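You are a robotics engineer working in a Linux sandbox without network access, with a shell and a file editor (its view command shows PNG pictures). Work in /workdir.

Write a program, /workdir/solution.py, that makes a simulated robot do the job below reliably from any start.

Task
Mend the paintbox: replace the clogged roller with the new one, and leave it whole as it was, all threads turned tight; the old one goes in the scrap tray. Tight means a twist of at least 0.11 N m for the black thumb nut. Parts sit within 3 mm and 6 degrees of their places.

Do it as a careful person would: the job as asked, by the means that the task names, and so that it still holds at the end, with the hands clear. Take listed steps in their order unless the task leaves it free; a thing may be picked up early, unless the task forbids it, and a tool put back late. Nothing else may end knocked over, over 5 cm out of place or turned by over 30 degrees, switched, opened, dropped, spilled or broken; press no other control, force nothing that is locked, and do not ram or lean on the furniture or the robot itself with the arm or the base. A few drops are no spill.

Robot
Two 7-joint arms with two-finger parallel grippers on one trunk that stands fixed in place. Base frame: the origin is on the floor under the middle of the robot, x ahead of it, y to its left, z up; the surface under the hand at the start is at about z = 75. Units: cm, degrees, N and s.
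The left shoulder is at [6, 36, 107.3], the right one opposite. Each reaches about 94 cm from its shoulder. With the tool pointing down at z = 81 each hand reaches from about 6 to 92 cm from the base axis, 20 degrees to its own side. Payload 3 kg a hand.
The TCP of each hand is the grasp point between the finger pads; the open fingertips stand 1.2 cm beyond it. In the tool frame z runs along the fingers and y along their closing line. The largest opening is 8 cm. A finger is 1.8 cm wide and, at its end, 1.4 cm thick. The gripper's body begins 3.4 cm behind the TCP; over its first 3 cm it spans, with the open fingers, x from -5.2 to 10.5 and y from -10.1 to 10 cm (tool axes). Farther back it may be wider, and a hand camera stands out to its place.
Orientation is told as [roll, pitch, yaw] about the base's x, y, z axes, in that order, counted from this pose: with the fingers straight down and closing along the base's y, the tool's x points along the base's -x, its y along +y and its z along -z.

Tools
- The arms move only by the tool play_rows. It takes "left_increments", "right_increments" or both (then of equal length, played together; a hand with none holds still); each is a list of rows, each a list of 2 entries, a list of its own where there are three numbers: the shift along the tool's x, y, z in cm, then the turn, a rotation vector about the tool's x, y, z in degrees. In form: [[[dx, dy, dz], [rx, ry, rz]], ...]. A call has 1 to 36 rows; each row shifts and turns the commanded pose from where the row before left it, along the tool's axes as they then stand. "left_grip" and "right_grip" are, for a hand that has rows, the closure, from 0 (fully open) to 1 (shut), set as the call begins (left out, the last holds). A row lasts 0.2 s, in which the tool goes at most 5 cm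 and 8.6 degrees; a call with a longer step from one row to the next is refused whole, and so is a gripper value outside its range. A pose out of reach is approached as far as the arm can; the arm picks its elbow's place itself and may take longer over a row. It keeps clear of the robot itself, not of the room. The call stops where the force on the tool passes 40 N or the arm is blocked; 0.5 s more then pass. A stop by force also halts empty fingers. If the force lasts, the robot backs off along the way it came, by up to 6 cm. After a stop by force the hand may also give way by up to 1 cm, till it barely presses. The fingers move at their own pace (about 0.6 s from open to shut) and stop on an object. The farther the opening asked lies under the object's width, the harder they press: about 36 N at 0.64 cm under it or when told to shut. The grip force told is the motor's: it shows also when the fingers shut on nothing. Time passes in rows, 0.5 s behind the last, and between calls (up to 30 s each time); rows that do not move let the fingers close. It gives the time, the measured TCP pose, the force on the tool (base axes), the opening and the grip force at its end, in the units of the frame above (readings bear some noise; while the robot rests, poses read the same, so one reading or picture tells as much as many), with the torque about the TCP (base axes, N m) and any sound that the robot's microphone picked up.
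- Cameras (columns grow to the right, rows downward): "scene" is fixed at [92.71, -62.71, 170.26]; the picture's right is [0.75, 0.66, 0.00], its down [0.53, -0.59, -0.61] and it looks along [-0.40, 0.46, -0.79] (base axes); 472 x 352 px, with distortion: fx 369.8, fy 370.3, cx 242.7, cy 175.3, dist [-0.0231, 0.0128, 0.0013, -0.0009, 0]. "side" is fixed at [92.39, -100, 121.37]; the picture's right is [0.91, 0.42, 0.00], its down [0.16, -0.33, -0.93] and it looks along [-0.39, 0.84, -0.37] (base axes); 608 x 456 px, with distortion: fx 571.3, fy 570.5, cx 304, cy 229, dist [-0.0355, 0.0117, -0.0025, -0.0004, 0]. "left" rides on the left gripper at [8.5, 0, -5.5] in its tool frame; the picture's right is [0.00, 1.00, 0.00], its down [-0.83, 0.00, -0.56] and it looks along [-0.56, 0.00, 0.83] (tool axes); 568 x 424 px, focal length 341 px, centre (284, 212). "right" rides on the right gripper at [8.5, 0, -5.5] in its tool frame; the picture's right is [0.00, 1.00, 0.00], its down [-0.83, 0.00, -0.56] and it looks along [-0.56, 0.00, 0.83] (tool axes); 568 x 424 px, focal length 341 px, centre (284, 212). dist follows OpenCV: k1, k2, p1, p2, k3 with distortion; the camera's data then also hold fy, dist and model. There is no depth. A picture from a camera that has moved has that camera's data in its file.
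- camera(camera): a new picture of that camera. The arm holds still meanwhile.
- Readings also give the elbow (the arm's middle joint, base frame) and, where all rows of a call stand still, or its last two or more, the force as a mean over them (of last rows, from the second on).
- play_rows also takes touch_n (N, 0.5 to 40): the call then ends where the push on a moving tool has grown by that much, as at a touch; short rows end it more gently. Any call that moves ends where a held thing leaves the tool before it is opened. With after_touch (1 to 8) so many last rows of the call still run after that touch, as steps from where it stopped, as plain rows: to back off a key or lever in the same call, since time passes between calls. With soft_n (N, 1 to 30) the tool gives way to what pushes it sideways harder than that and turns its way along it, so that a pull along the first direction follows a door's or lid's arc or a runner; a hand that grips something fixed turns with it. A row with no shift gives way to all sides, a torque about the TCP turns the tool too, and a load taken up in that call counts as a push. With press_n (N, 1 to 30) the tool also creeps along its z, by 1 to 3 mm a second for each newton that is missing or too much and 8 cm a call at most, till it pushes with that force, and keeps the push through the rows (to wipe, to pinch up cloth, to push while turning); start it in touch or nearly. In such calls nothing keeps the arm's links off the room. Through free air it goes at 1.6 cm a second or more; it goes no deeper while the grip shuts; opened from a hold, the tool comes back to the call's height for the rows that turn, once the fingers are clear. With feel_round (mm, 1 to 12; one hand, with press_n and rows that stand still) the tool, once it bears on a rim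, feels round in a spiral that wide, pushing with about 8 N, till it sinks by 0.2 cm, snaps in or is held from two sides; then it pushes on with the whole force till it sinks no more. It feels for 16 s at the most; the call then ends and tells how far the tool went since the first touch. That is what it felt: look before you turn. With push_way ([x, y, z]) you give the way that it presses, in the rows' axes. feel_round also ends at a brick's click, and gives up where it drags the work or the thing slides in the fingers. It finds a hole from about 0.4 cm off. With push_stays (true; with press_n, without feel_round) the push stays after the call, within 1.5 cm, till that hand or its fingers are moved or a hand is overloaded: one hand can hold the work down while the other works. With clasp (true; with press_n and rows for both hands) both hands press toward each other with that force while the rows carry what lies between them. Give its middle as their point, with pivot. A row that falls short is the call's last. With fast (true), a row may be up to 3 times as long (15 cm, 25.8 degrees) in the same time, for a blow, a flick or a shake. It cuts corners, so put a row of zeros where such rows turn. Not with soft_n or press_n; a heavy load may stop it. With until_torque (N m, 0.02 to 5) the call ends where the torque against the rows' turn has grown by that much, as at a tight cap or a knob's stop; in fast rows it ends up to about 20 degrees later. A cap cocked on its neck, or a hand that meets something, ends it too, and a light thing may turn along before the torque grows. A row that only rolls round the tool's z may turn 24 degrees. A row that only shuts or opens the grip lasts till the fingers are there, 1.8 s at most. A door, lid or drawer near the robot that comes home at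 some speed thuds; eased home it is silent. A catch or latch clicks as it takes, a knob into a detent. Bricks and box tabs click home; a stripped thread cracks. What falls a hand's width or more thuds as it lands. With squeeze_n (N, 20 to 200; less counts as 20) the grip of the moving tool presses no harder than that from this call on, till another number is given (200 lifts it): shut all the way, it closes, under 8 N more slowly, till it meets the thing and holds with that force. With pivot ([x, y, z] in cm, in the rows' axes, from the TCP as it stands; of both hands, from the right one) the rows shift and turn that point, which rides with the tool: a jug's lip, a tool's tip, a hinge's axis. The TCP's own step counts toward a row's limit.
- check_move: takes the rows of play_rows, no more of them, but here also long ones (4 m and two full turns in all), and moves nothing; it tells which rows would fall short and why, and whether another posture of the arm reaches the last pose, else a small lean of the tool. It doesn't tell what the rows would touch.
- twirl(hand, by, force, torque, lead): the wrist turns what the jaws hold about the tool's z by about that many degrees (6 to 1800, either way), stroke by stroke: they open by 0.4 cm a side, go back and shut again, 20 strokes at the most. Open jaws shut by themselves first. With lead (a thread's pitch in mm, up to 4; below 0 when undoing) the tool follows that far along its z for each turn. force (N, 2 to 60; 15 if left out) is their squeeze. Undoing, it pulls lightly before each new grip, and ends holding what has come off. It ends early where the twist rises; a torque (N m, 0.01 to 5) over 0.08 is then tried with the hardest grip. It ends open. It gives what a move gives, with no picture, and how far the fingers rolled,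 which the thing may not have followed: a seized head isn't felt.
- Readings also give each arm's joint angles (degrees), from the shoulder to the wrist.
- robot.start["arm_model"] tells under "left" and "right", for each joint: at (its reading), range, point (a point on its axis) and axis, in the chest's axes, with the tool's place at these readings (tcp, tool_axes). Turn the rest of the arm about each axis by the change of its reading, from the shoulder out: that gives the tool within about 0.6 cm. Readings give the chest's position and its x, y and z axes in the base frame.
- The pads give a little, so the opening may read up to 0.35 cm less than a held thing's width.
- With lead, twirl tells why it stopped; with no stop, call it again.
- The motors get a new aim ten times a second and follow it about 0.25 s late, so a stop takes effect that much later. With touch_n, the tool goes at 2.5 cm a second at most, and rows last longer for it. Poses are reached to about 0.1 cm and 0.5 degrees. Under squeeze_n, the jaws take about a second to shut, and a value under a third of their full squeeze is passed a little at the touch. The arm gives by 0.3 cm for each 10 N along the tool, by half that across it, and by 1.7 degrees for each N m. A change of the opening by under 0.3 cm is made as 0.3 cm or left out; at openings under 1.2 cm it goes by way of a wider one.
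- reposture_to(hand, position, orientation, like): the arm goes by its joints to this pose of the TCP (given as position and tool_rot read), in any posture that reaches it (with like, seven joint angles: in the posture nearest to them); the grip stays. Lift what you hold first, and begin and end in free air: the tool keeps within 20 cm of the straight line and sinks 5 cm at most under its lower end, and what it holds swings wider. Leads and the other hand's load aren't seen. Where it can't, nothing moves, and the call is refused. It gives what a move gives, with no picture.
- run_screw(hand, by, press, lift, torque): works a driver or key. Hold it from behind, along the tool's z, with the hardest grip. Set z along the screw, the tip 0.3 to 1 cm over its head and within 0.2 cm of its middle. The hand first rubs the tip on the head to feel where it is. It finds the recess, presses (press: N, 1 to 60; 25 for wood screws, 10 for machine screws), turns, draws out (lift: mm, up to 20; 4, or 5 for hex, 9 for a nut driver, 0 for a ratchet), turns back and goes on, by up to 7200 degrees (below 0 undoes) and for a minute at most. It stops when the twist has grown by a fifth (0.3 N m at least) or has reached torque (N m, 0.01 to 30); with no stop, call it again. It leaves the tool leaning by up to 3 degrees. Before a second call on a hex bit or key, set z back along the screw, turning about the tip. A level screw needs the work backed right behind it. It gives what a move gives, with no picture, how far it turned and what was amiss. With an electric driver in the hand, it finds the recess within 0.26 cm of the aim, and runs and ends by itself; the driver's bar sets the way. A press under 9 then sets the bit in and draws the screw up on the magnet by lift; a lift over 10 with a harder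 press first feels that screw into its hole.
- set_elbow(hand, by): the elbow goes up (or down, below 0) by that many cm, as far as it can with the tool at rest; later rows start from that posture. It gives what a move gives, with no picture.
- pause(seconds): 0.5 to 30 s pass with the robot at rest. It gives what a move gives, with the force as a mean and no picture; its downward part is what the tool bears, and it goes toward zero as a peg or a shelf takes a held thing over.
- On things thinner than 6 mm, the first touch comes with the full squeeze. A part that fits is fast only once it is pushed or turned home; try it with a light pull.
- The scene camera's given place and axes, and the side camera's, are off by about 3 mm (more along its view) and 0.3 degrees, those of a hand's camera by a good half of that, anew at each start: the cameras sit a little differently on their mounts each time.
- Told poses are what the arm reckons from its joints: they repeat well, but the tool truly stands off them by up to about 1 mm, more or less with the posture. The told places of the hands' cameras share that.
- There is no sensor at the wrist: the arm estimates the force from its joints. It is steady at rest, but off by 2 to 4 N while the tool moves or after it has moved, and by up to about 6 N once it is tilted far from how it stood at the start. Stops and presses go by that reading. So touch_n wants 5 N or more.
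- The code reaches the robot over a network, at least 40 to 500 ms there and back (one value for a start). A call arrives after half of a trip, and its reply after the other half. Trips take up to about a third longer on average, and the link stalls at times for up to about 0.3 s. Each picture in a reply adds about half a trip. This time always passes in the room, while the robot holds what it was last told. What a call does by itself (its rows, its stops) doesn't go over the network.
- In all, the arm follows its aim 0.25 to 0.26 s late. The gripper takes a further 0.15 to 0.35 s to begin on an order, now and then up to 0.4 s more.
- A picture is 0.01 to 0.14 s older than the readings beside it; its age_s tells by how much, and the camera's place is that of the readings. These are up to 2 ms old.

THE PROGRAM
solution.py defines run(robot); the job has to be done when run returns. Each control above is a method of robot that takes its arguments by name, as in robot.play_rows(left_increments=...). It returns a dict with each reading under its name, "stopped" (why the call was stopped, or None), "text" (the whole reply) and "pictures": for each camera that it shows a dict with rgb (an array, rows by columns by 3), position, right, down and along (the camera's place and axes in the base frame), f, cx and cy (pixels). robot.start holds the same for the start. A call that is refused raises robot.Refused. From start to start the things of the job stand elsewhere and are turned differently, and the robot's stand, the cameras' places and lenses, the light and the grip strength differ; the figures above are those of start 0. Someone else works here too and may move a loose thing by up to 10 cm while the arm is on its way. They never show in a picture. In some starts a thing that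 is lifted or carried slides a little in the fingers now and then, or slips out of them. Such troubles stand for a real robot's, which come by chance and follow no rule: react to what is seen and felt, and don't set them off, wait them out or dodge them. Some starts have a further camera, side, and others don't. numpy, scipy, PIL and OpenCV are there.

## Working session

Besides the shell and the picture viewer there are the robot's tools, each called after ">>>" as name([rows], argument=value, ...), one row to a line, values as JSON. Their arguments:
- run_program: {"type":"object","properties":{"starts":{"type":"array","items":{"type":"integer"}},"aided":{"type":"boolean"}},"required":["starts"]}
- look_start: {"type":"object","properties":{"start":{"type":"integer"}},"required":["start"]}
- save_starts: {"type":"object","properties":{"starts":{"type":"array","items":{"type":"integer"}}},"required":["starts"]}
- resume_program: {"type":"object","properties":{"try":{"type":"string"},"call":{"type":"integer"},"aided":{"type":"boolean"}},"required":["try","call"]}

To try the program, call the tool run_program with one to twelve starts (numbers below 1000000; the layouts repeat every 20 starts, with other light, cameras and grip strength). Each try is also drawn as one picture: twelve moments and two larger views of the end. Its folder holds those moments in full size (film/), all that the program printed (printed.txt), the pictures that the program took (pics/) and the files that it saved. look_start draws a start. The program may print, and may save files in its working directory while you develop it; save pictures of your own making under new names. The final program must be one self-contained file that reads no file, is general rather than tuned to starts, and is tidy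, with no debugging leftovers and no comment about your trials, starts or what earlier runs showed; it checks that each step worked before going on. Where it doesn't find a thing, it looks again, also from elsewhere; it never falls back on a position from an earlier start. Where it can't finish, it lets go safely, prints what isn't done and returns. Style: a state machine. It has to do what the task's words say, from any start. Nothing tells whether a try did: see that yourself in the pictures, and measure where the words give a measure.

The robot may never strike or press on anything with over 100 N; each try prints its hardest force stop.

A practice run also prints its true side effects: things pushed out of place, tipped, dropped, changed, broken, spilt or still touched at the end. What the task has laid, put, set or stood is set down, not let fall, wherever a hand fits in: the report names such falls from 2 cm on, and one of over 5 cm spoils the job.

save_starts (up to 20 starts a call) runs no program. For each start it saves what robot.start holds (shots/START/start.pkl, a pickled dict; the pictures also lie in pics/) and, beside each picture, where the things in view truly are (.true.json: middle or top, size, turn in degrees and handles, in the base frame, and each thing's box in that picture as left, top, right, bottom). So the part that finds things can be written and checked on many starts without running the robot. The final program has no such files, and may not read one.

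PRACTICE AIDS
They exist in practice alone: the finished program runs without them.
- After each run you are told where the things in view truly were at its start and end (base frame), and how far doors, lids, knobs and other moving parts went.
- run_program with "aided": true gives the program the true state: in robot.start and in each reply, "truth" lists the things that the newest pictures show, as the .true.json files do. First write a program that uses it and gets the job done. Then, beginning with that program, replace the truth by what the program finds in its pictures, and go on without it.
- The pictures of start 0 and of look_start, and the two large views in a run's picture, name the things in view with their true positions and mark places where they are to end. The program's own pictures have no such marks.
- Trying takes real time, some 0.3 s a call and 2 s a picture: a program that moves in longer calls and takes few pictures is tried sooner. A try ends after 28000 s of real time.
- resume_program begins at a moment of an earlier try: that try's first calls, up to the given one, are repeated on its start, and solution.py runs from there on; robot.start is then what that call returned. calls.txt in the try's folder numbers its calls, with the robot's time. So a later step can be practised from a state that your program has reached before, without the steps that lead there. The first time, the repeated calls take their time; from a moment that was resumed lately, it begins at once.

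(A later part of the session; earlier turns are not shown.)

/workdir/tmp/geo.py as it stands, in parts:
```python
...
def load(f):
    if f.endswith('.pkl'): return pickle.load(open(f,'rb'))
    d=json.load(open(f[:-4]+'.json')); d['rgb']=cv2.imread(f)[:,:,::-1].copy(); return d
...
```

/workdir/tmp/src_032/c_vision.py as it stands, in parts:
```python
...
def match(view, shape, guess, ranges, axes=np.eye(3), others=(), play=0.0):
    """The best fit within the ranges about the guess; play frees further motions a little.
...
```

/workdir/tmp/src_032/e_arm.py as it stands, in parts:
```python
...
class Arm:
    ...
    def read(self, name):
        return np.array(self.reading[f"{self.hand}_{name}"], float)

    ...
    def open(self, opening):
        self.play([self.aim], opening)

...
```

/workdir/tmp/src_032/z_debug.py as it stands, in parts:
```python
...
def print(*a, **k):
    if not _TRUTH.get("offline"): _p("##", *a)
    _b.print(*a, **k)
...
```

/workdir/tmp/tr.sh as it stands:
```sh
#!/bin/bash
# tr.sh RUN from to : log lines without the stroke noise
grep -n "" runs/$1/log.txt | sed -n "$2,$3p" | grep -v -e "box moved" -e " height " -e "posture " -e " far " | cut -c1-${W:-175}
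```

>>> run_program(starts=[120,121,122,123,124,125,126,127,128,129,130,131])

```text
start 120: the program ran to its end; ended at 1403 s after 789 calls; force stops 0; side effects: none; picture: runs/032_start120/film.png
truly, at the start (base frame, cm): paintbox middle [48.9, 2.5, 77.8], turned 44.0 degrees; new roller middle [56.2, -17.4, 77.7], turned 81.0 degrees; roller cover middle [48.9, 2.5, 80.0], turned 44.0 degrees; black thumb nut middle [45.2, -1.1, 80.2], turned 44.0 degrees; black thumb nut middle [52.6, 6.2, 80.2], turned 44.0 degrees; scrap tin top [39.8, 23.3, 75.4], turned -59.0 degrees; rivet press ram middle [69.0, 30.0, 89.5], slid to -0.0 (shut 0.0, open 2.6); rivet press lever middle [72.8, 33.4, 103.9], turned to -0.0 degrees (shut 0.0, open 55.0); crooked brown whisker middle [60.9, 20.9, 75.6], turned 144.0 degrees; brown whisker middle [58.8, 20.5, 75.6], turned -62.0 degrees; brown nose middle [60.1, 18.1, 75.5], turned 96.0 degrees; roller rest middle [56.2, -17.4, 76.4], turned 81.0 degrees; brown cat holder middle [59.3, 18.0, 75.3], turned 96.0 degrees; brown whisker middle [59.4, 15.5, 75.6], turned 74.0 degrees; brown whisker middle [61.3, 15.7, 75.6], turned -62.0 degrees; leaflet middle [42.7, -44.7, 88.3], turned -88.0 degrees
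truly, at the end (base frame, cm): paintbox middle [48.9, 2.4, 77.8], turned 44.0 degrees; new roller middle [48.8, 2.4, 78.4], turned 45.0 degrees; roller cover middle [49.0, 2.4, 80.0], turned 44.0 degrees; black thumb nut middle [45.1, -1.2, 80.2], turned -174.0 degrees; black thumb nut middle [52.6, 6.1, 80.2], turned 54.0 degrees; clogged roller middle [40.2, 23.6, 77.0], turned -59.0 degrees; scrap tin top [39.8, 23.3, 75.4], turned -59.0 degrees; leaflet middle [42.7, -44.7, 88.3], turned -88.0 degrees; hot stamp lever middle [71.9, 57.6, 105.0], turned to -0.0 degrees (shut 0.0, open 55.0); rivet press lever middle [72.8, 33.4, 103.9], turned to -0.0 degrees (shut 0.0, open 55.0)
truly, parts that move: rivet press ram slides from 0 (shut) to 26 (open) mm: -0 at the start, -0 to -0 on the way, -0 at the end; rivet press lever turns from 0 (shut) to 55 (open) degrees: -0 at the start, -0 to -0 on the way, -0 at the end; hot stamp lever turns from 0 (shut) to 55 (open) degrees: -0 at the start, -0 to -0 on the way, -0 at the end
Trouble in state approach: the first nut isn't where it was
The paintbox is mended.

start 121: the program ran to its end; ended at 1080 s after 642 calls; force stops 0; side effects: none; picture: runs/032_start121/film.png
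truly, at the start (base frame, cm): paintbox middle [35.5, 9.0, 77.8], turned 72.0 degrees; new roller middle [55.7, -1.5, 77.7], turned 95.0 degrees; roller cover middle [35.5, 9.0, 80.0], turned 72.0 degrees; black thumb nut middle [33.9, 4.1, 80.2], turned 72.0 degrees; black thumb nut middle [37.1, 14.0, 80.2], turned 72.0 degrees; clogged roller middle [35.5, 9.0, 78.4], turned 72.0 degrees; scrap tin top [41.9, 29.9, 75.4], turned -85.0 degrees; rivet press ram middle [69.0, 40.0, 89.5], slid to -0.0 (shut 0.0, open 2.6); rivet press lever middle [72.8, 43.4, 103.9], turned to -0.0 degrees (shut 0.0, open 55.0); brown whisker middle [58.8, 30.5, 75.6], turned -62.0 degrees; crooked brown whisker middle [60.9, 30.9, 75.6], turned 144.0 degrees; brown nose middle [60.1, 28.1, 75.5], turned 96.0 degrees; scrap tray middle [41.9, 29.9, 76.4], turned -85.0 degrees; roller rest middle [55.7, -1.5, 76.4], turned 95.0 degrees; brown cat holder middle [59.3, 28.0, 75.3], turned 96.0 degrees; brown whisker middle [59.4, 25.5, 75.6], turned 74.0 degrees
truly, at the end (base frame, cm): paintbox middle [35.4, 9.0, 77.8], turned 72.0 degrees; new roller middle [35.5, 9.0, 78.4], turned 72.0 degrees; roller cover middle [35.5, 8.9, 80.0], turned 72.0 degrees; black thumb nut middle [33.8, 4.1, 80.2], turned 50.0 degrees; black thumb nut middle [37.0, 14.0, 80.2], turned 52.0 degrees; clogged roller middle [41.9, 30.2, 77.0], turned 140.0 degrees; scrap tin top [41.9, 29.9, 75.4], turned -85.0 degrees; leaflet middle [38.9, -31.1, 88.3], turned -91.0 degrees; rivet press lever middle [72.8, 43.4, 103.9], turned to -0.0 degrees (shut 0.0, open 55.0)
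truly, parts that move: rivet press ram slides from 0 (shut) to 26 (open) mm: -0 at the start, -0 to -0 on the way, -0 at the end; rivet press lever turns from 0 (shut) to 55 (open) degrees: -0 at the start, -0 to -0 on the way, -0 at the end
The paintbox is mended.

start 122: the program ran to its end; ended at 1114 s after 686 calls; force stops 0; side effects: none; picture: runs/032_start122/film.png
truly, at the start (base frame, cm): paintbox middle [47.2, 4.0, 77.8], turned 101.0 degrees; new roller middle [52.8, -11.7, 77.7], turned 90.0 degrees; roller cover middle [47.2, 4.0, 80.0], turned 101.0 degrees; black thumb nut middle [48.2, -1.1, 80.2], turned 101.0 degrees; black thumb nut middle [46.2, 9.1, 80.2], turned 101.0 degrees; clogged roller middle [47.2, 4.0, 78.4], turned 101.0 degrees; scrap tin top [35.2, 23.3, 75.4], turned -102.0 degrees; rivet press lever middle [72.8, 38.4, 103.9], turned to -0.0 degrees (shut 0.0, open 55.0); rivet press ram middle [69.0, 35.0, 89.5], slid to -0.0 (shut 0.0, open 2.6); crooked brown whisker middle [60.9, 25.9, 75.6], turned 144.0 degrees; brown whisker middle [58.8, 25.4, 75.6], turned -62.0 degrees; brown nose middle [60.1, 23.1, 75.5], turned 96.0 degrees; brown cat holder middle [59.4, 23.0, 75.3], turned 96.0 degrees; brown whisker middle [59.4, 20.5, 75.6], turned 74.0 degrees; brown whisker middle [61.3, 20.7, 75.6], turned -62.0 degrees; nylon mallet middle [64.3, 46.3, 77.0], turned -1.0 degrees
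truly, at the end (base frame, cm): paintbox middle [47.2, 4.1, 77.8], turned 101.0 degrees; new roller middle [47.1, 4.1, 78.4], turned 101.0 degrees; roller cover middle [47.2, 4.1, 80.0], turned 101.0 degrees; black thumb nut middle [48.2, -1.0, 80.2], turned 167.0 degrees; black thumb nut middle [46.2, 9.2, 80.2], turned 104.0 degrees; clogged roller middle [35.2, 23.4, 77.0], turned -147.0 degrees; scrap tin top [35.2, 23.3, 75.4], turned -102.0 degrees; leaflet middle [41.1, -40.9, 88.3], turned -86.0 degrees; rivet press lever middle [72.8, 38.4, 103.9], turned to -0.0 degrees (shut 0.0, open 55.0)
truly, parts that move: rivet press lever turns from 0 (shut) to 55 (open) degrees: -0 at the start, -0 to -0 on the way, -0 at the end; rivet press ram slides from 0 (shut) to 26 (open) mm: -0 at the start, -0 to -0 on the way, -0 at the end
Trouble in state set_down: the cover met something 0.4 cm too high
The paintbox is mended.

start 123: the program ran to its end; ended at 959 s after 717 calls; force stops 1, the hardest at 40 N; side effects: none; picture: runs/032_start123/film.png
truly, at the start (base frame, cm): paintbox middle [44.7, -5.4, 77.8], turned 78.0 degrees; new roller middle [56.6, -15.7, 77.7], turned 69.0 degrees; roller cover middle [44.7, -5.4, 80.0], turned 78.0 degrees; black thumb nut middle [43.7, -10.5, 80.2], turned 78.0 degrees; black thumb nut middle [45.7, -0.3, 80.2], turned 78.0 degrees; clogged roller middle [44.7, -5.4, 78.4], turned 78.0 degrees; scrap tin top [44.7, 14.5, 75.4], turned -76.0 degrees; rivet press lever middle [72.8, 28.4, 103.9], turned to -0.0 degrees (shut 0.0, open 55.0); rivet press ram middle [69.0, 25.0, 89.5], slid to -0.0 (shut 0.0, open 2.6); leaflet middle [40.3, -50.7, 88.3], turned -88.0 degrees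; roller rest middle [56.6, -15.7, 76.4], turned 69.0 degrees; leather patch middle [68.7, -15.3, 75.6], turned 105.0 degrees; leather patch middle [68.7, -15.5, 75.4], turned 107.0 degrees; double-sided tape roll middle [80.2, -35.4, 76.2], turned 90.0 degrees; leather patch middle [68.7, -15.5, 75.2], turned 107.0 degrees; leather patch middle [68.8, -15.1, 75.3], turned 104.0 degrees
truly, at the end (base frame, cm): paintbox middle [44.7, -5.5, 77.8], turned 78.0 degrees; new roller middle [44.6, -5.5, 78.4], turned 78.0 degrees; roller cover middle [44.7, -5.5, 80.0], turned 78.0 degrees; black thumb nut middle [43.6, -10.6, 80.2], turned 45.0 degrees; black thumb nut middle [45.8, -0.4, 80.2], turned 178.0 degrees; clogged roller middle [44.8, 14.7, 77.0], turned 14.0 degrees; scrap tin top [44.7, 14.5, 75.4], turned -76.0 degrees; leaflet middle [40.3, -50.7, 88.3], turned -88.0 degrees
truly, parts that move: rivet press lever turns from 0 (shut) to 55 (open) degrees: -0 at the start, -0 to -0 on the way, -0 at the end; rivet press ram slides from 0 (shut) to 26 (open) mm: -0 at the start, -0 to -0 on the way, -0 at the end; hot stamp lever turns from 0 (shut) to 55 (open) degrees: -0 at the start, -0 to -0 on the way, -0 at the end
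Trouble in state set_down: stopped in row 17 (left hand): the force on the tool passed its limit at 40 N (the readings are from after the stop); the commanded pose is now the measured one
The paintbox is mended.

start 124: the program ran to its end; ended at 1066 s after 707 calls; force stops 0; side effects: none; picture: runs/032_start124/film.png
truly, at the start (base frame, cm): paintbox middle [58.6, -9.8, 77.8], turned 66.0 degrees; new roller middle [66.6, -28.2, 77.7], turned 101.0 degrees; roller cover middle [58.6, -9.8, 80.0], turned 66.0 degrees; black thumb nut middle [56.5, -14.6, 80.2], turned 66.0 degrees; black thumb nut middle [60.7, -5.1, 80.2], turned 66.0 degrees; clogged roller middle [58.6, -9.8, 78.4], turned 66.0 degrees; scrap tin top [48.5, 13.6, 75.4], turned -98.0 degrees; rivet press ram middle [79.0, 20.0, 89.5], slid to -0.0 (shut 0.0, open 2.6); rivet press lever middle [82.8, 23.4, 103.9], turned to -0.0 degrees (shut 0.0, open 55.0); nylon mallet middle [74.3, 31.4, 77.0], turned -1.0 degrees; brown whisker middle [68.8, 10.5, 75.6], turned -62.0 degrees; crooked brown whisker middle [70.9, 10.9, 75.6], turned 144.0 degrees; brown nose middle [70.1, 8.1, 75.5], turned 96.0 degrees; brown cat holder middle [69.3, 8.0, 75.3], turned 96.0 degrees; brown whisker middle [69.4, 5.5, 75.6], turned 74.0 degrees; scrap tray middle [48.5, 13.6, 76.4], turned -98.0 degrees
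truly, at the end (base frame, cm): paintbox middle [58.5, -9.8, 77.8], turned 66.0 degrees; new roller middle [58.4, -9.8, 78.4], turned 66.0 degrees; roller cover middle [58.6, -9.9, 80.0], turned 65.0 degrees; black thumb nut middle [56.4, -14.6, 80.2], turned 76.0 degrees; black thumb nut middle [60.7, -5.1, 80.2], turned 135.0 degrees; clogged roller middle [48.3, 13.9, 77.0], turned 37.0 degrees; scrap tin top [48.5, 13.6, 75.4], turned -98.0 degrees; leaflet middle [50.2, -55.7, 88.3], turned -93.0 degrees
truly, parts that move: rivet press ram slides from 0 (shut) to 26 (open) mm: -0 at the start, -0 to -0 on the way, -0 at the end; rivet press lever turns from 0 (shut) to 55 (open) degrees: -0 at the start, -0 to -0 on the way, -0 at the end; hot stamp lever turns from 0 (shut) to 55 (open) degrees: -0 at the start, -0 to -0 on the way, -0 at the end
Trouble in state approach: the second nut isn't where it was
The paintbox is mended.

start 125: the program ran to its end; ended at 1087 s after 638 calls; force stops 0; side effects: none; picture: runs/032_start125/film.png
truly, at the start (base frame, cm): paintbox middle [52.9, 1.9, 77.8], turned 95.0 degrees; new roller middle [64.0, -10.8, 77.7], turned 102.0 degrees; roller cover middle [52.9, 1.9, 80.0], turned 95.0 degrees; black thumb nut middle [53.4, -3.3, 80.2], turned 95.0 degrees; black thumb nut middle [52.4, 7.1, 80.2], turned 95.0 degrees; clogged roller middle [52.9, 1.9, 78.4], turned 95.0 degrees; scrap tin top [49.6, 24.3, 75.4], turned -70.0 degrees; rivet press ram middle [79.0, 35.0, 89.5], slid to -0.0 (shut 0.0, open 2.6); rivet press lever middle [82.8, 38.4, 103.9], turned to -0.0 degrees (shut 0.0, open 55.0); scrap tray middle [49.6, 24.3, 76.4], turned -70.0 degrees; brown whisker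 middle [68.8, 25.5, 75.6], turned -62.0 degrees; brown nose middle [70.1, 23.1, 75.5], turned 96.0 degrees; brown whisker middle [69.4, 20.5, 75.6], turned 74.0 degrees; crooked brown whisker middle [70.9, 25.9, 75.6], turned 144.0 degrees; brown cat holder middle [69.3, 23.0, 75.3], turned 96.0 degrees; brown whisker middle [71.3, 20.7, 75.6], turned -62.0 degrees
truly, at the end (base frame, cm): paintbox middle [52.9, 1.9, 77.8], turned 95.0 degrees; new roller middle [52.8, 1.9, 78.4], turned 95.0 degrees; roller cover middle [52.9, 2.0, 80.0], turned 95.0 degrees; black thumb nut middle [53.3, -3.3, 80.2], turned 106.0 degrees; black thumb nut middle [52.5, 7.1, 80.2], turned 104.0 degrees; clogged roller middle [49.8, 24.6, 77.0], turned 20.0 degrees; scrap tin top [49.6, 24.3, 75.4], turned -70.0 degrees; leaflet middle [54.0, -41.5, 88.3], turned -91.0 degrees
truly, parts that move: rivet press ram slides from 0 (shut) to 26 (open) mm: -0 at the start, -0 to -0 on the way, -0 at the end; rivet press lever turns from 0 (shut) to 55 (open) degrees: -0 at the start, -0 to -0 on the way, -0 at the end
The paintbox is mended.

start 126: the program ran to its end; ended at 994 s after 712 calls; force stops 0; side effects: none; picture: runs/032_start126/film.png
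truly, at the start (base frame, cm): paintbox middle [50.4, 5.0, 77.8], turned 61.0 degrees; new roller middle [64.1, 1.2, 77.7], turned 65.0 degrees; roller cover middle [50.4, 5.0, 80.0], turned 61.0 degrees; black thumb nut middle [47.8, 0.5, 80.2], turned 61.0 degrees; black thumb nut middle [52.9, 9.6, 80.2], turned 61.0 degrees; clogged roller middle [50.4, 5.0, 78.4], turned 61.0 degrees; scrap tin top [49.0, 33.2, 75.4], turned -64.0 degrees; leaflet middle [49.0, -32.3, 88.3], turned -92.0 degrees; scrap tray middle [49.0, 33.2, 76.4], turned -64.0 degrees; roller rest middle [64.1, 1.2, 76.4], turned 65.0 degrees; rivet press lever middle [82.8, 43.4, 103.9], turned to -0.0 degrees (shut 0.0, open 55.0); rivet press ram middle [79.0, 40.0, 89.5], slid to -0.0 (shut 0.0, open 2.6); brown whisker middle [68.8, 30.4, 75.6], turned -62.0 degrees; brown whisker middle [69.4, 25.5, 75.6], turned 74.0 degrees; brown cat holder middle [69.4, 28.0, 75.3], turned 96.0 degrees; crooked brown whisker middle [70.9, 30.9, 75.6], turned 144.0 degrees
truly, at the end (base frame, cm): paintbox middle [50.4, 5.0, 77.8], turned 61.0 degrees; new roller middle [50.3, 5.1, 78.4], turned 61.0 degrees; roller cover middle [50.5, 5.0, 80.0], turned 61.0 degrees; black thumb nut middle [47.8, 0.5, 80.2], turned 119.0 degrees; black thumb nut middle [52.9, 9.6, 80.2], turned 170.0 degrees; clogged roller middle [49.2, 33.5, 77.0], turned 26.0 degrees; scrap tin top [49.0, 33.2, 75.4], turned -64.0 degrees; leaflet middle [49.0, -32.3, 88.3], turned -92.0 degrees
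truly, parts that move: rivet press lever turns from 0 (shut) to 55 (open) degrees: -0 at the start, -0 to -0 on the way, -0 at the end; rivet press ram slides from 0 (shut) to 26 (open) mm: -0 at the start, -0 to -0 on the way, -0 at the end
Trouble in state approach: the new roller isn't where it was
The paintbox is mended.

start 127: the program ran to its end; ended at 1082 s after 705 calls; force stops 0; side effects: none; picture: runs/032_start127/film.png
truly, at the start (base frame, cm): paintbox middle [63.5, 1.5, 77.8], turned 93.0 degrees; new roller middle [68.7, -12.2, 77.7], turned 80.0 degrees; roller cover middle [63.5, 1.5, 80.0], turned 93.0 degrees; black thumb nut middle [63.8, -3.7, 80.2], turned 93.0 degrees; black thumb nut middle [63.2, 6.7, 80.2], turned 93.0 degrees; clogged roller middle [63.5, 1.5, 78.4], turned 93.0 degrees; scrap tin top [58.4, 26.8, 75.4], turned -107.0 degrees; leaflet middle [52.1, -41.2, 88.3], turned -90.0 degrees; scrap tray middle [58.4, 26.8, 76.4], turned -107.0 degrees; roller rest middle [68.7, -12.2, 76.4], turned 80.0 degrees; rivet press lever middle [87.8, 33.4, 103.9], turned to -0.0 degrees (shut 0.0, open 55.0); rivet press ram middle [84.0, 30.0, 89.5], slid to -0.0 (shut 0.0, open 2.6); brown whisker middle [73.8, 20.5, 75.6], turned -62.0 degrees; leather patch middle [83.7, -10.3, 75.6], turned 105.0 degrees; crooked brown whisker middle [75.9, 20.9, 75.6], turned 144.0 degrees; leather patch middle [83.7, -10.5, 75.4], turned 107.0 degrees
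truly, at the end (base frame, cm): paintbox middle [63.5, 1.6, 77.8], turned 93.0 degrees; new roller middle [63.4, 1.5, 78.4], turned 93.0 degrees; roller cover middle [63.5, 1.6, 80.0], turned 93.0 degrees; black thumb nut middle [63.7, -3.6, 80.2], turned 77.0 degrees; black thumb nut middle [63.2, 6.8, 80.2], turned 14.0 degrees; clogged roller middle [58.3, 27.0, 77.0], turned 73.0 degrees; scrap tin top [58.4, 26.8, 75.4], turned -107.0 degrees; leaflet middle [52.1, -41.2, 88.3], turned -90.0 degrees
truly, parts that move: rivet press lever turns from 0 (shut) to 55 (open) degrees: -0 at the start, -0 to -0 on the way, -0 at the end; rivet press ram slides from 0 (shut) to 26 (open) mm: -0 at the start, -0 to -0 on the way, -0 at the end
Trouble in state approach: the second nut isn't where it was
Trouble in state set_down: the second nut met something 1.1 cm too high
The paintbox is mended.

start 128: the program ran to its end; ended at 1010 s after 693 calls; force stops 0; side effects: none; picture: runs/032_start128/film.png
truly, at the start (base frame, cm): paintbox middle [63.9, -11.5, 77.8], turned 109.0 degrees; new roller middle [67.4, -26.1, 77.7], turned 85.0 degrees; roller cover middle [63.9, -11.5, 80.0], turned 109.0 degrees; black thumb nut middle [65.5, -16.4, 80.2], turned 109.0 degrees; black thumb nut middle [62.2, -6.5, 80.2], turned 109.0 degrees; clogged roller middle [63.9, -11.5, 78.4], turned 109.0 degrees; scrap tin top [48.9, 10.7, 75.4], turned -129.0 degrees; scrap tray middle [48.9, 10.7, 76.4], turned -129.0 degrees; rivet press ram middle [79.0, 20.0, 89.5], slid to -0.0 (shut 0.0, open 2.6); leaflet middle [51.7, -54.5, 88.3], turned -83.0 degrees; rivet press lever middle [82.8, 23.4, 103.9], turned to -0.0 degrees (shut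 0.0, open 55.0); brown whisker middle [68.8, 10.5, 75.6], turned -62.0 degrees; crooked brown whisker middle [70.9, 10.9, 75.6], turned 144.0 degrees; brown nose middle [70.1, 8.1, 75.5], turned 96.0 degrees; brown cat holder middle [69.3, 8.0, 75.3], turned 96.0 degrees; brown whisker middle [69.4, 5.5, 75.6], turned 74.0 degrees
truly, at the end (base frame, cm): paintbox middle [63.8, -11.3, 77.8], turned 108.0 degrees; new roller middle [63.8, -11.4, 78.4], turned 108.0 degrees; roller cover middle [63.7, -11.3, 80.0], turned 108.0 degrees; black thumb nut middle [65.4, -16.3, 80.2], turned 149.0 degrees; black thumb nut middle [62.2, -6.4, 80.2], turned 84.0 degrees; clogged roller middle [48.8, 10.7, 77.0], turned -173.0 degrees; scrap tin top [48.9, 10.7, 75.4], turned -129.0 degrees; leaflet middle [51.7, -54.5, 88.3], turned -83.0 degrees
truly, parts that move: rivet press ram slides from 0 (shut) to 26 (open) mm: -0 at the start, -0 to -0 on the way, -0 at the end; rivet press lever turns from 0 (shut) to 55 (open) degrees: -0 at the start, -0 to -0 on the way, -0 at the end; hot stamp lever turns from 0 (shut) to 55 (open) degrees: -0 at the start, -0 to -0 on the way, -0 at the end
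Trouble in state lift: stopped in row 8 (right hand): the held thing left the tool; the commanded pose is now the measured one
The paintbox is mended.

start 129: the program ran to its end; ended at 1243 s after 726 calls; force stops 0; side effects: none; picture: runs/032_start129/film.png
truly, at the start (base frame, cm): paintbox middle [53.0, 13.2, 77.8], turned 86.0 degrees; new roller middle [59.3, -0.8, 77.7], turned 76.0 degrees; roller cover middle [53.0, 13.2, 80.0], turned 86.0 degrees; black thumb nut middle [52.6, 8.0, 80.2], turned 86.0 degrees; black thumb nut middle [53.4, 18.4, 80.2], turned 86.0 degrees; clogged roller middle [53.0, 13.2, 78.4], turned 86.0 degrees; scrap tin top [44.2, 32.5, 75.4], turned -83.0 degrees; rivet press lever middle [77.8, 43.4, 103.9], turned to -0.0 degrees (shut 0.0, open 55.0); rivet press ram middle [74.0, 40.0, 89.5], slid to -0.0 (shut 0.0, open 2.6); roller rest middle [59.3, -0.8, 76.4], turned 76.0 degrees; brown whisker middle [63.8, 30.5, 75.6], turned -62.0 degrees; crooked brown whisker middle [65.9, 30.9, 75.6], turned 144.0 degrees; brown nose middle [65.1, 28.1, 75.5], turned 96.0 degrees; brown cat holder middle [64.3, 28.0, 75.3], turned 96.0 degrees; brown whisker middle [64.4, 25.5, 75.6], turned 74.0 degrees; scrap tray middle [44.2, 32.5, 76.4], turned -83.0 degrees
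truly, at the end (base frame, cm): paintbox middle [53.0, 13.3, 77.8], turned 85.0 degrees; new roller middle [52.9, 13.3, 78.4], turned 86.0 degrees; roller cover middle [53.0, 13.4, 80.0], turned 85.0 degrees; black thumb nut middle [52.6, 8.1, 80.2], turned 99.0 degrees; black thumb nut middle [53.4, 18.5, 80.2], turned 127.0 degrees; clogged roller middle [44.3, 32.7, 77.0], turned 7.0 degrees; scrap tin top [44.2, 32.5, 75.4], turned -83.0 degrees; leaflet middle [43.1, -36.9, 88.3], turned -92.0 degrees
truly, parts that move: rivet press lever turns from 0 (shut) to 55 (open) degrees: -0 at the start, -0 to -0 on the way, -0 at the end; rivet press ram slides from 0 (shut) to 26 (open) mm: -0 at the start, -0 to -0 on the way, -0 at the end
Trouble in state carry: stopped in row 6 (left hand): the held thing left the tool; the commanded pose is now the measured one
Trouble in state lift: stopped in row 6 (left hand): the held thing left the tool; the commanded pose is now the measured one
The paintbox is mended.

start 130: the program ran to its end; ended at 951 s after 654 calls; force stops 0; side effects: none; picture: runs/032_start130/film.png
truly, at the start (base frame, cm): paintbox middle [55.8, -4.1, 77.8], turned 79.0 degrees; new roller middle [51.4, -18.4, 77.7], turned 98.0 degrees; roller cover middle [55.8, -4.1, 80.0], turned 79.0 degrees; black thumb nut middle [54.8, -9.2, 80.2], turned 79.0 degrees; black thumb nut middle [56.8, 1.0, 80.2], turned 79.0 degrees; clogged roller middle [55.8, -4.1, 78.4], turned 79.0 degrees; scrap tin top [35.5, 9.1, 75.4], turned -101.0 degrees; rivet press lever middle [72.8, 28.4, 103.9], turned to -0.0 degrees (shut 0.0, open 55.0); rivet press ram middle [69.0, 25.0, 89.5], slid to -0.0 (shut 0.0, open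 2.6); crooked brown whisker middle [60.9, 15.9, 75.6], turned 144.0 degrees; brown whisker middle [58.8, 15.5, 75.6], turned -62.0 degrees; brown nose middle [60.1, 13.1, 75.5], turned 96.0 degrees; brown cat holder middle [59.3, 13.0, 75.3], turned 96.0 degrees; brown whisker middle [61.3, 10.7, 75.6], turned -62.0 degrees; brown whisker middle [59.4, 10.5, 75.6], turned 74.0 degrees; nylon mallet middle [64.3, 36.4, 77.0], turned -1.0 degrees
truly, at the end (base frame, cm): paintbox middle [55.8, -4.1, 77.8], turned 79.0 degrees; new roller middle [55.7, -4.1, 78.4], turned 79.0 degrees; roller cover middle [55.8, -4.0, 80.0], turned 79.0 degrees; black thumb nut middle [54.8, -9.2, 80.2], turned 176.0 degrees; black thumb nut middle [56.8, 1.0, 80.2], turned 93.0 degrees; clogged roller middle [35.7, 9.3, 77.0], turned -11.0 degrees; scrap tin top [35.5, 9.1, 75.4], turned -101.0 degrees; leaflet middle [42.1, -51.1, 88.3], turned -94.0 degrees; hot stamp lever middle [71.9, 52.6, 105.0], turned to -0.0 degrees (shut 0.0, open 55.0)
truly, parts that move: rivet press lever turns from 0 (shut) to 55 (open) degrees: -0 at the start, -0 to -0 on the way, -0 at the end; rivet press ram slides from 0 (shut) to 26 (open) mm: -0 at the start, -0 to -0 on the way, -0 at the end; hot stamp lever turns from 0 (shut) to 55 (open) degrees: -0 at the start, -0 to -0 on the way, -0 at the end
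Trouble in state approach: the new roller isn't where it was
The paintbox is mended.

start 131: the program ran to its end; ended at 953 s after 655 calls; force stops 0; side effects: none; picture: runs/032_start131/film.png
truly, at the start (base frame, cm): paintbox middle [57.4, -17.8, 77.8], turned 107.0 degrees; new roller middle [71.1, -20.3, 77.7], turned 79.0 degrees; roller cover middle [57.4, -17.8, 80.0], turned 107.0 degrees; black thumb nut middle [58.9, -22.8, 80.2], turned 107.0 degrees; black thumb nut middle [55.9, -12.8, 80.2], turned 107.0 degrees; clogged roller middle [57.4, -17.8, 78.4], turned 107.0 degrees; scrap tin top [58.9, 14.8, 75.4], turned -83.0 degrees; leaflet middle [55.9, -56.3, 88.3], turned -94.0 degrees; scrap tray middle [58.9, 14.8, 76.4], turned -83.0 degrees; rivet press lever middle [87.8, 23.4, 103.9], turned to -0.0 degrees (shut 0.0, open 55.0); rivet press ram middle [84.0, 20.0, 89.5], slid to -0.0 (shut 0.0, open 2.6); brown whisker middle [73.8, 10.4, 75.6], turned -62.0 degrees; roller rest middle [71.1, -20.3, 76.4], turned 79.0 degrees; brown whisker middle [74.4, 5.5, 75.6], turned 74.0 degrees; brown nose middle [75.1, 8.1, 75.5], turned 96.0 degrees; brown cat holder middle [74.4, 8.0, 75.3], turned 96.0 degrees
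truly, at the end (base frame, cm): paintbox middle [57.3, -17.8, 77.8], turned 107.0 degrees; new roller middle [57.2, -17.8, 78.4], turned 107.0 degrees; roller cover middle [57.2, -17.8, 80.0], turned 106.0 degrees; black thumb nut middle [58.8, -22.8, 80.2], turned 113.0 degrees; black thumb nut middle [55.8, -12.8, 80.2], turned 110.0 degrees; clogged roller middle [58.8, 14.8, 77.0], turned 97.0 degrees; scrap tin top [58.9, 14.8, 75.4], turned -83.0 degrees; leaflet middle [55.9, -56.3, 88.3], turned -94.0 degrees
truly, parts that move: rivet press lever turns from 0 (shut) to 55 (open) degrees: -0 at the start, -0 to -0 on the way, -0 at the end; rivet press ram slides from 0 (shut) to 26 (open) mm: -0 at the start, -0 to -0 on the way, -0 at the end
The paintbox is mended.
```

```bash
cd /workdir; for s in 123 122 127; do f=runs/032_start$s/log.txt; n=$(grep -n "Trouble in state set_down" $f | head -1 | cut -d: -f1); echo "=== $s"; W=190 bash tmp/tr.sh 032_start$s $((n-12)) $((n+14)) | grep -v -e " close "; done
```

```text
=== 123
65:180 LIFT second nut left
66:    v21 in hand second nut [45.55, -0.47, 83.73] yaw 168.0 s0.76 c0.90 v0.71 m0.72 grip [-0.033, 0.001, 0.719] [0.0, 0.0, -0.0] 
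67:184 CARRY second nut left
68:    v22 in hand second nut [35.05, 4.93, 77.76] yaw -45.1 s0.77 c0.33 v0.71 m0.44 grip [-0.034, 0.0, 0.706] [-0.0, 0.0, -0.0] 
69:192 SET_DOWN second nut left
70:    over err [0.02, 0.0, 1.73] [0.2, -0.1, -0.1] F [2.0, -1.5, -0.1] open 2.10 J [42.0, 18.0, 3.0, 150.0, -6.0, 12.0, 6.0]
71:    !! 197.0 stopped in row 17 (left hand): the force on the tool passed its limit at 40 N (the readings are from after the stop); the commanded pose is now the measured one
72:## Trouble in state set_down: stopped in row 17 (left hand): the force on the tool passed its limit at 40 N (the readings are from after the stop); the commanded pose is now the measured 
73:197 RECOVER second nut left
74:201 CARRY second nut left
75:    v23 in hand second nut [60.02, 2.46, 77.75] yaw -89.8 s0.83 c0.76 v0.71 m0.72 grip [-0.036, -0.002, 0.718] [-0.1, 0.0, -0.0] 
76:207 SET_DOWN second nut left
77:    over err [-0.02, 0.05, 1.66] [-0.1, -0.1, -0.3] F [-0.2, -1.3, 0.9] open 2.10 J [24.0, 40.0, 8.0, 106.0, -9.0, 34.0, -53.0]
78:    down err [0.04, -0.02, 0.02] [-0.1, -0.1, -0.2] F [4.0, -1.3, 1.2] open 2.10 J [24.0, 42.0, 7.0, 105.0, -9.0, 33.0, -53.0]
79:212 RELEASE second nut left
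80:    v24 sight second nut [59.96, 2.5, 75.7] yaw -90.0 s0.90 c0.30 v1.00 m0.49  
81:215 CHOOSE second nut left
82:220 PLAN first nut left
83:    plan left room 3.4 joints [-35.0, 23.0, 78.0, 93.0, -8.0, 97.0, 46.0] stroke 180 cpu 30
85:224 APPROACH first nut left
86:    v26 sight paintbox [44.59, -5.59, 75.01] yaw 78.3 s0.91 c0.81 v0.94 m0.82  
=== 122
209:611 GRASP cover right
210:613 LIFT cover right
211:    v70 in hand cover [34.92, 7.05, 81.99] yaw 90.3 s0.39 c0.92 v0.68 m0.37 grip [0.316, 0.003, 2.388] [-0.0, 3.9, 0.1] 
212:617 CARRY cover right
213:    v71 in hand cover [47.22, 4.17, 82.25] yaw 11.6 s0.48 c0.83 v0.70 m0.43 grip [-0.036, 0.012, 2.612] [-0.0, -4.2, -0.2] 
214:    v71 sight paintbox [47.13, 4.12, 74.97] yaw 101.1 s0.90 c0.76 v1.00 m0.79  
215:    v72 in hand cover [47.17, 3.85, 80.55] yaw 100.9 s0.56 c0.90 v0.70 m0.53 grip [0.293, 0.003, 2.634] [0.1, 1.8, -0.1] 
216:    v72 sight paintbox [47.11, 4.13, 75.06] yaw 100.9 s0.83 c0.71 v0.91 m0.70  
217:    v72 gauge [47.143, 4.122, 74.972] yaw 100.74 tilt [-0.07, 0.37] moved [0.031, -0.007, -0.093] sup [0.9, 0.9] 
218:628 SET_DOWN cover right
219:    over err [0.07, -0.19, 1.94] [-0.1, 0.2, 0.2] F [0.9, -2.1, -2.7] open 3.33 J [44.0, 26.0, -0.0, 122.0, 2.0, 32.0, -59.0]
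220:    down err [0.05, -0.06, 0.35] [-0.0, 0.0, 0.3] F [-0.3, -0.6, 1.1] open 3.33 J [44.0, 28.0, 0.0, 122.0, 2.0, 30.0, -59.0]
221:## Trouble in state set_down: the cover met something 0.4 cm too high
222:636 RECOVER cover right
223:638 CARRY cover right
224:    v73 in hand cover [47.02, 4.44, 82.47] yaw 11.0 s0.94 c0.87 v0.73 m0.88 grip [0.087, 0.007, 2.92] [-0.0, 1.6, -0.2] 
225:    v73 sight paintbox [47.13, 4.21, 74.98] yaw 101.2 s0.88 c0.81 v1.00 m0.79  
226:    v74 in hand cover [47.16, 4.23, 81.26] yaw 101.0 s0.94 c0.94 v0.73 m0.91 grip [0.082, 0.007, 2.929] [0.0, 1.6, -0.2] 
227:    v74 sight paintbox [47.1, 4.19, 75.06] yaw 101.1 s0.79 c0.72 v0.92 m0.67  
228:    v74 gauge [47.14, 4.206, 74.988] yaw 100.78 tilt [-0.0, 0.36] moved [0.036, 0.019, -0.075] sup [0.86, 0.86] 
229:648 SET_DOWN cover right
230:    over err [-0.04, -0.02, 2.02] [-0.0, -0.0, -0.1] F [-1.3, 1.0, -0.9] open 3.33 J [42.0, 25.0, 2.0, 122.0, 0.0, 32.0, -57.0]
231:    down err [0.01, -0.03, 0.05] [0.1, 0.0, -0.1] F [-1.4, -0.2, 1.6] open 3.33 J [44.0, 28.0, 0.0, 122.0, 2.0, 30.0, -58.0]
232:655 RELEASE cover right
233:    v75 sight paintbox [47.14, 4.19, 75.04] yaw 100.7 s0.85 c0.91 v0.97 m0.81  
234:    v75 gauge [47.134, 4.178, 75.028] yaw 100.81 tilt [0.06, 0.17] moved [-0.007, -0.009, -0.009] sup [0.85] 
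235:    v75 seated cover [47.15, 4.21, 79.02] yaw 100.6 s0.95 c0.92 v1.00 m0.92 off [0.01, -0.02, -0.0] [-0.1, 0.0, -0.2] 
=== 127
313:829 APPROACH second nut left
314:    v101 sight second nut [54.83, 5.92, 75.68] yaw -29.9 s0.96 c0.75 v1.00 m0.83  
315:    v102 sight second nut [54.85, 5.89, 75.68] yaw -29.9 s0.92 c0.53 v1.00 m0.67  
316:    at part err [0.04, 0.03, -0.03] [-0.1, -0.4, 0.2] F [-1.2, -0.1, -1.5] open 2.79 J [43.0, 36.0, -10.0, 119.0, 9.0, 27.0, -4.0]
317:841 GRASP second nut left
318:842 LIFT second nut left
319:    v103 in hand second nut [54.77, 5.95, 83.89] yaw -29.7 s0.95 c0.89 v0.74 m0.90 grip [0.058, 0.01, 0.592] [-0.0, 0.0, -0.0] 
320:846 CARRY second nut left
321:    v104 in hand second nut [47.55, 7.5, 77.72] yaw -90.0 s0.84 c0.60 v0.74 m0.65 grip [0.042, 0.019, 0.614] [-0.1, 0.0, -0.0] 
322:853 SET_DOWN second nut left
323:    over err [-0.04, 0.02, 1.68] [0.2, -0.1, 0.0] F [1.4, 1.3, -0.6] open 2.15 J [36.0, 25.0, -1.0, 135.0, 1.0, 19.0, -56.0]
324:    down err [0.01, -0.0, 1.14] [0.1, -0.1, 0.0] F [1.3, 1.0, -1.2] open 2.09 J [36.0, 26.0, -1.0, 135.0, 1.0, 19.0, -56.0]
325:## Trouble in state set_down: the second nut met something 1.1 cm too high
326:858 RECOVER second nut left
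327:862 CARRY second nut left
328:    v105 in hand second nut [52.48, 15.31, 76.92] yaw -90.0 s0.79 c0.60 v0.82 m0.61 grip [0.255, 0.022, 1.41] [-0.1, 0.0, -0.0] 
329:868 SET_DOWN second nut left
330:    over err [-0.03, -0.01, 1.69] [-0.1, 0.1, 0.0] F [-0.3, 2.4, -2.5] open 2.09 J [26.0, 25.0, -2.0, 134.0, 2.0, 21.0, -67.0]
331:    down err [-0.01, -0.04, 0.34] [-0.2, 0.2, -0.0] F [0.7, 3.0, -2.1] open 2.09 J [26.0, 27.0, -1.0, 133.0, 2.0, 20.0, -68.0]
332:874 RELEASE second nut left
333:    v106 sight second nut [52.51, 14.69, 75.7] yaw -90.0 s0.88 c0.19 v1.00 m0.39  
334:878 CHOOSE second nut left
335:884 PLAN second nut left
336:    plan left room 2.9 joints [-35.0, 22.0, 78.0, 93.0, -8.0, 97.0, 46.0] stroke 90 cpu 67
338:888 APPROACH second nut left
339:    v108 sight second nut [52.51, 14.71, 75.7] yaw -60.0 s0.97 c0.60 v1.00 m0.75  
```

```bash
cd /workdir; grep -B4 "passed its limit" runs/026_start112/log.txt | head -5 | cut -c1-170; python3 - <<'EOF'
import pickle,re,glob
s=pickle.load(open('shots/0/start.pkl','rb'))
print([j['range'] for j in s['arm_model']['left']['joints']] if 'joints' in s['arm_model']['left'] else s['arm_model']['left'].keys())
rows=[]
for f in glob.glob('runs/0[23]*/log.txt'):
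    L=open(f).read().split('\n')
    for i,l in enumerate(L):
        m=re.match(r'\s+over err .* J \[(.*)\]',l)
        if m:
            J=[float(x) for x in m.group(1).split(',')]
            if J[3]>=146 or J[5]<=14: rows.append((J[3],J[5],J[1],f[5:17],re.sub(r'\[[^]]*\] F','F',L[i+1].strip())[:62]))
for r in sorted(rows): print(r)
EOF
sed -n 1,92p src/d_chain.py
```

```text
243 CARRY second nut left
    v27 in hand second nut [49.99, 20.02, 77.59] yaw -45.1 s0.85 c0.38 v0.71 m0.52 grip [-0.0, -0.002, 0.713] [0.1, 0.0, 0.0] 
251 SET_DOWN second nut left
    over err [-0.04, 0.03, 1.81] [-0.1, -0.3, 0.2] F [-1.1, -0.7, 0.1] open 2.11 J [-49.0, 48.0, 60.0, 136.0, -73.0, 43.0, 23.0]
    !! 256.5 stopped in row 17 (left hand): the force on the tool passed its limit at 40 N (the readings are from after the stop); the commanded pose is now the measured 
dict_keys(['at', 'range', 'point', 'axis', 'slides', 'tcp', 'tool_axes'])
(134.0, -20.0, 69.0, '025_start47/', 'down err [-0.0, -0.04, -0.09] F [-0.7, -0.4, 1.6] open 2.11 J ')
(145.0, 14.0, 21.0, '026_start108', 'down err [-0.01, 0.02, 0.05] F [-1.8, -0.7, 1.4] open 2.10 J [')
(146.0, 14.0, 20.0, '026_start102', 'down err [-0.03, -0.04, 0.0] F [0.5, -1.8, 0.1] open 2.08 J [1')
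(146.0, 14.0, 20.0, '026_start103', 'down err [-0.03, -0.04, 0.0] F [-0.1, 0.4, -0.6] open 2.13 J [')
(146.0, 14.0, 20.0, '031_start109', 'down err [-0.03, 0.04, -0.0] F [-0.1, -0.9, 0.9] open 2.13 J [')
(146.0, 14.0, 20.0, '031_start114', 'down err [0.01, 0.05, 0.02] F [-2.5, -0.1, 1.6] open 2.15 J [5')
(146.0, 14.0, 20.0, '032_start122', 'down err [-0.03, -0.04, 0.01] F [-1.5, 2.4, 1.6] open 2.12 J [')
(146.0, 20.0, 14.0, '023_start43/', 'down err [0.02, -0.02, 0.03] F [-0.6, -0.1, 0.2] open 2.15 J [')
(147.0, 13.0, 20.0, '032_start129', 'down err [0.01, -0.03, -0.09] F [0.1, 1.3, 1.1] open 2.13 J [5')
(147.0, 16.0, 17.0, '026_start103', 'down err [0.09, -0.01, -0.03] F [-0.1, -0.2, 0.4] open 3.11 J ')
(147.0, 19.0, 19.0, '023_start43/', 'down err [-0.01, 0.03, -0.04] F [-0.8, -0.9, -0.9] open 3.10 J')
(147.0, 61.0, 65.0, '023_start43/', 'down err [0.01, -0.01, 0.01] F [0.6, -0.7, 0.1] open 3.35 J [-')
(148.0, -4.0, 55.0, '026_start108', 'down err [-0.05, -0.01, -0.08] F [-1.2, 0.0, 0.1] open 2.13 J ')
(148.0, 13.0, 19.0, '031_start114', 'down err [-0.03, 0.04, 0.03] F [-2.4, 0.5, 2.1] open 2.15 J [2')
(148.0, 35.0, 39.0, '032_start126', 'down err [0.07, -0.01, -0.01] F [0.9, -0.1, 1.1] open 2.12 J [')
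(148.0, 42.0, 46.0, '032_start120', 'down err [0.0, 0.04, -0.0] F [-2.5, 1.1, 1.4] open 2.14 J [-36')
(149.0, 13.0, 19.0, '031_start115', 'down err [0.05, 0.01, 0.02] F [-1.0, -0.1, 0.7] open 2.15 J [6')
(149.0, 17.0, 16.0, '032_start126', 'down err [0.01, 0.05, -0.04] F [-0.1, -0.8, 0.4] open 3.12 J [')
(149.0, 17.0, 17.0, '031_start106', 'down err [0.01, 0.03, -0.06] F [0.1, 0.7, 0.9] open 3.12 J [24')
(149.0, 38.0, 42.0, '026_start100', 'down err [-0.0, -0.03, 0.03] F [0.0, 1.1, 0.3] open 2.13 J [-3')
(149.0, 57.0, 62.0, '023_start43/', 'down err [0.01, -0.08, 0.0] F [-2.3, 0.5, -1.7] open 3.38 J [-')
(150.0, 12.0, 18.0, '032_start123', '!! 197.0 stopped in row 17 (left hand): the force on the tool ')
(150.0, 30.0, 32.0, '031_start119', 'down err [0.03, 0.0, -0.09] F [-0.6, 1.8, 0.0] open 3.12 J [-4')
(151.0, 11.0, 18.0, '026_start105', 'down err [0.01, -0.08, 0.05] F [1.8, 0.1, 0.6] open 2.15 J [28')
(152.0, 11.0, 17.0, '031_start118', 'down err [-0.04, -0.05, -0.04] F [-1.1, 0.5, 0.4] open 2.14 J ')
(152.0, 11.0, 17.0, '031_start118', 'down err [0.04, 0.0, 0.03] F [0.7, -0.4, 0.3] open 2.13 J [26.')
(152.0, 11.0, 17.0, '032_start125', 'down err [-0.06, -0.05, -0.02] F [3.9, -0.4, 1.8] open 2.13 J ')
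(152.0, 13.0, 16.0, '031_start114', 'down err [-0.04, -0.01, 0.02] F [-0.7, -1.7, 2.7] open 3.37 J ')
(152.0, 15.0, 16.0, '031_start114', 'down err [0.09, -0.07, -0.03] F [-0.8, 1.3, 1.9] open 3.14 J [')
(152.0, 18.0, 10.0, '032_start121', 'down err [-0.05, 0.02, 0.01] F [0.0, 0.9, 1.6] open 2.13 J [46')
(152.0, 31.0, 32.0, '032_start129', 'down err [-0.02, -0.05, -0.07] F [-0.1, 1.8, 0.8] open 3.13 J ')
(153.0, 10.0, 17.0, '026_start103', 'down err [-0.05, 0.05, 0.05] F [1.0, -0.3, 0.4] open 2.13 J [3')
(153.0, 12.0, 15.0, '032_start129', 'down err [0.05, -0.05, 0.01] F [-0.1, 0.7, -0.2] open 3.35 J [')
(153.0, 13.0, 16.0, '032_start122', 'down err [0.08, -0.03, -0.02] F [-1.4, 1.8, 1.1] open 3.35 J [')
(153.0, 14.0, 14.0, '031_start117', 'down err [-0.0, -0.01, -0.03] F [0.6, 1.4, -0.3] open 3.12 J [')
(153.0, 18.0, 20.0, '029_start102', 'down err [0.04, -0.04, 0.03] F [-0.2, -0.2, -0.1] open 3.38 J ')
(153.0, 41.0, 43.0, '031_start118', 'down err [-0.03, -0.0, -0.04] F [0.8, -0.6, 0.6] open 3.12 J [')
(154.0, 27.0, 14.0, '032_start129', 'down err [0.02, -0.01, -0.05] F [-0.2, 1.6, 1.2] open 2.13 J [')
(154.0, 30.0, 27.0, '032_start121', 'down err [-0.05, 0.06, 0.08] F [-0.4, 0.9, 0.0] open 2.13 J [-')
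(154.0, 37.0, 40.0, '032_start121', 'down err [0.02, 0.03, -0.03] F [0.2, 0.4, 1.7] open 3.12 J [-7')
(154.0, 43.0, 46.0, '032_start120', 'down err [0.02, 0.06, -0.05] F [-2.5, 2.1, 0.1] open 3.13 J [-')
(154.0, 46.0, 48.0, '026_start100', 'down err [0.0, 0.01, -0.07] F [2.0, 1.2, -0.4] open 3.12 J [-6')
(154.0, 50.0, 52.0, '031_start115', 'down err [0.02, 0.02, -0.03] F [-0.5, 1.4, 2.2] open 3.12 J [-')
(155.0, 9.0, 16.0, '031_start106', 'down err [0.01, -0.01, -0.01] F [1.4, 1.0, 0.6] open 2.13 J [2')
(155.0, 13.0, 12.0, '026_start110', 'down err [0.0, 0.02, -0.05] F [-0.8, -0.1, 1.2] open 3.13 J [4')
(155.0, 13.0, 12.0, '032_start130', 'down err [-0.01, 0.03, -0.04] F [2.6, 1.3, -1.0] open 3.12 J [')
(155.0, 16.0, 10.0, '032_start121', 'down err [-0.01, -0.02, 0.08] F [-1.2, 0.3, 1.4] open 3.12 J [')
(155.0, 20.0, 6.0, '032_start121', 'down err [0.05, -0.02, 0.1] F [-1.7, 2.2, 5.0] open 3.34 J [56')

# ---------------------------------------------------------------- the arms' kinematics

HAND_BALLS = np.array([
    *[(0, y, z, 3.2) for y in (-7.4, -3, 3, 7.4) for z in (-6.4, -7.4)],
    (9.0, 0, -5.9, 2.2), (5.0, 0, -7.0, 1.5), (-3.6, 0, -5.8, 2.2),
    (0, 7, -12.5, 2.6), (0, -7, -12.5, 2.6), (0, 0, -13.5, 4.8), (0, 0, -19, 5.2), (0, 0, -23.5, 5.2)])
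FINGER_POINTS = np.array(list(itertools.product(np.linspace(-0.9, 0.9, 7), np.linspace(0, 1.4, 5), (1.2, 0, -1.5))))
FOREARM_BALLS = np.array([(0, 0, 5.7), (0, 7.5, 5.7), (5, 9.5, 3.4), (9, 9, 3.4), (14, 8, 3.4),
                          (18, 5, 4.2), (22, 0, 6), (30, 0, 6), (38, 0, 7)])


class Chain:
    """An arm's joints and a model of its bulk, as balls."""

    def __init__(self, start, hand):
        model = start["arm_model"][hand]
        chest = pose(start["chest position"])
        chest[:3, :3] = np.transpose(start["chest axes"])
        self.inward = 1 if hand == "right" else -1
        self.rest, self.limits = np.array(model["at"]), np.array(model["range"])
        self.points, self.axes = place(chest, model["point"]), model["axis"] @ chest[:3, :3].T
        self.tool = pose(model["tcp"])
        self.tool[:3, :3] = np.transpose(model["tool_axes"])
        self.tool = chest @ self.tool
        self.shoulder = self.points[0]

    def forward(self, joints):
        """The joints' points and axes, and the tool's pose."""
        moved, points, axes = np.eye(4), [], []
        for point, axis, angle in zip(self.points, self.axes, joints - self.rest):
            points.append(place(moved, point))
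            axes.append(moved[:3, :3] @ axis)
            turn = pose(turn=axis * angle)
            turn[:3, 3] = point - turn[:3, :3] @ point
            moved = moved @ turn
        return np.array(points), np.array(axes), moved @ self.tool

    def solve(self, target, joints, swing=None):
        """The nearest joint angles for a pose, or None; swing puts the elbow so far to the left."""
        left = unit(np.cross(Z, target[:3, 3] - self.shoulder))
        low, high = np.minimum(self.limits[:, 0] + 4, joints - 1), np.maximum(self.limits[:, 1] - 4, joints + 1)
        for _ in range(25):
            points, axes, tool = self.forward(joints)
            error = np.r_[target[:3, 3] - tool[:3, 3], rotation_vector(target @ inverse(tool))]
            rows = np.c_[np.radians(np.cross(axes, tool[:3, 3] - points)), axes].T
            if swing is not None:
                error = np.r_[error, swing - left @ (points[3] - self.shoulder)]
                elbow = np.radians(np.cross(axes, points[3] - points)) @ left * (np.arange(7) < 3)
                rows = np.vstack([rows, elbow])
            if np.abs(error).max() < 0.1:
                return joints if ((joints > low) & (joints < high)).all() else None
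            step = rows.T @ np.linalg.solve(rows @ rows.T + 2e-4 * np.eye(len(rows)), error)
            joints = joints + step * min(1.0, 20 / np.abs(step).max())
        return None

    @staticmethod
    def unwound(joints):
        """Of the shoulder's two ways to hold the same posture, the one farther from its limits."""
        twin = np.r_[wrap(joints[0] + 180), -joints[1], wrap(joints[2] + 180), joints[3:]]
        return min(joints, twin, key=lambda angles: np.abs(angles[:3]).max())

    def balls(self, joints):
        """Centres and radii of balls that cover the hand (less its fingers) and the forearm."""
        points, axes, tool = self.forward(joints)
        back = axes[4] * np.sign(axes[4] @ (points[3] - points[5]))
        forearm = points[5] + FOREARM_BALLS[:, :2] @ np.array([back, self.inward * axes[5]])
        return (np.vstack([place(tool, HAND_BALLS[:, :3]), forearm]),
                np.r_[HAND_BALLS[:, 3], FOREARM_BALLS[:, 2]])

    def off_middle(self, tool):
        """How far the tool's yaw lies from the middle of the turn that the wrist has there."""
        return wrap(yaw_of(tool) - self.middle_yaw(tool))

    def middle_yaw(self, tool):
        out = tool[:3, 3] - self.shoulder
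        return math.degrees(math.atan2(out[1], out[0])) + 45 * self.inward

    def between(self, start, goal, step, turn):
        """Poses on the straight way to the goal, turning the way round that the wrist can."""
        spin = sum(sign * (self.middle_yaw(tool) + self.off_middle(tool))
                   for sign, tool in ((1, goal), (-1, start)))
        tilt = rotation_vector(inverse(pose(turn=spin * Z) @ start) @ goal)
        motion = np.r_[goal[:3, 3] - start[:3, 3], spin * Z]
        count = math.ceil(max(np.linalg.norm(motion[:3]) / step,
                              (abs(spin) + np.linalg.norm(tilt)) / turn) - 0.002)
        return [stepped(start, motion * share, np.eye(3)) @ pose(turn=tilt * share)
                for share in np.linspace(0, 1, count + 1)[1:]]


# ---------------------------------------------------------------- planning
```

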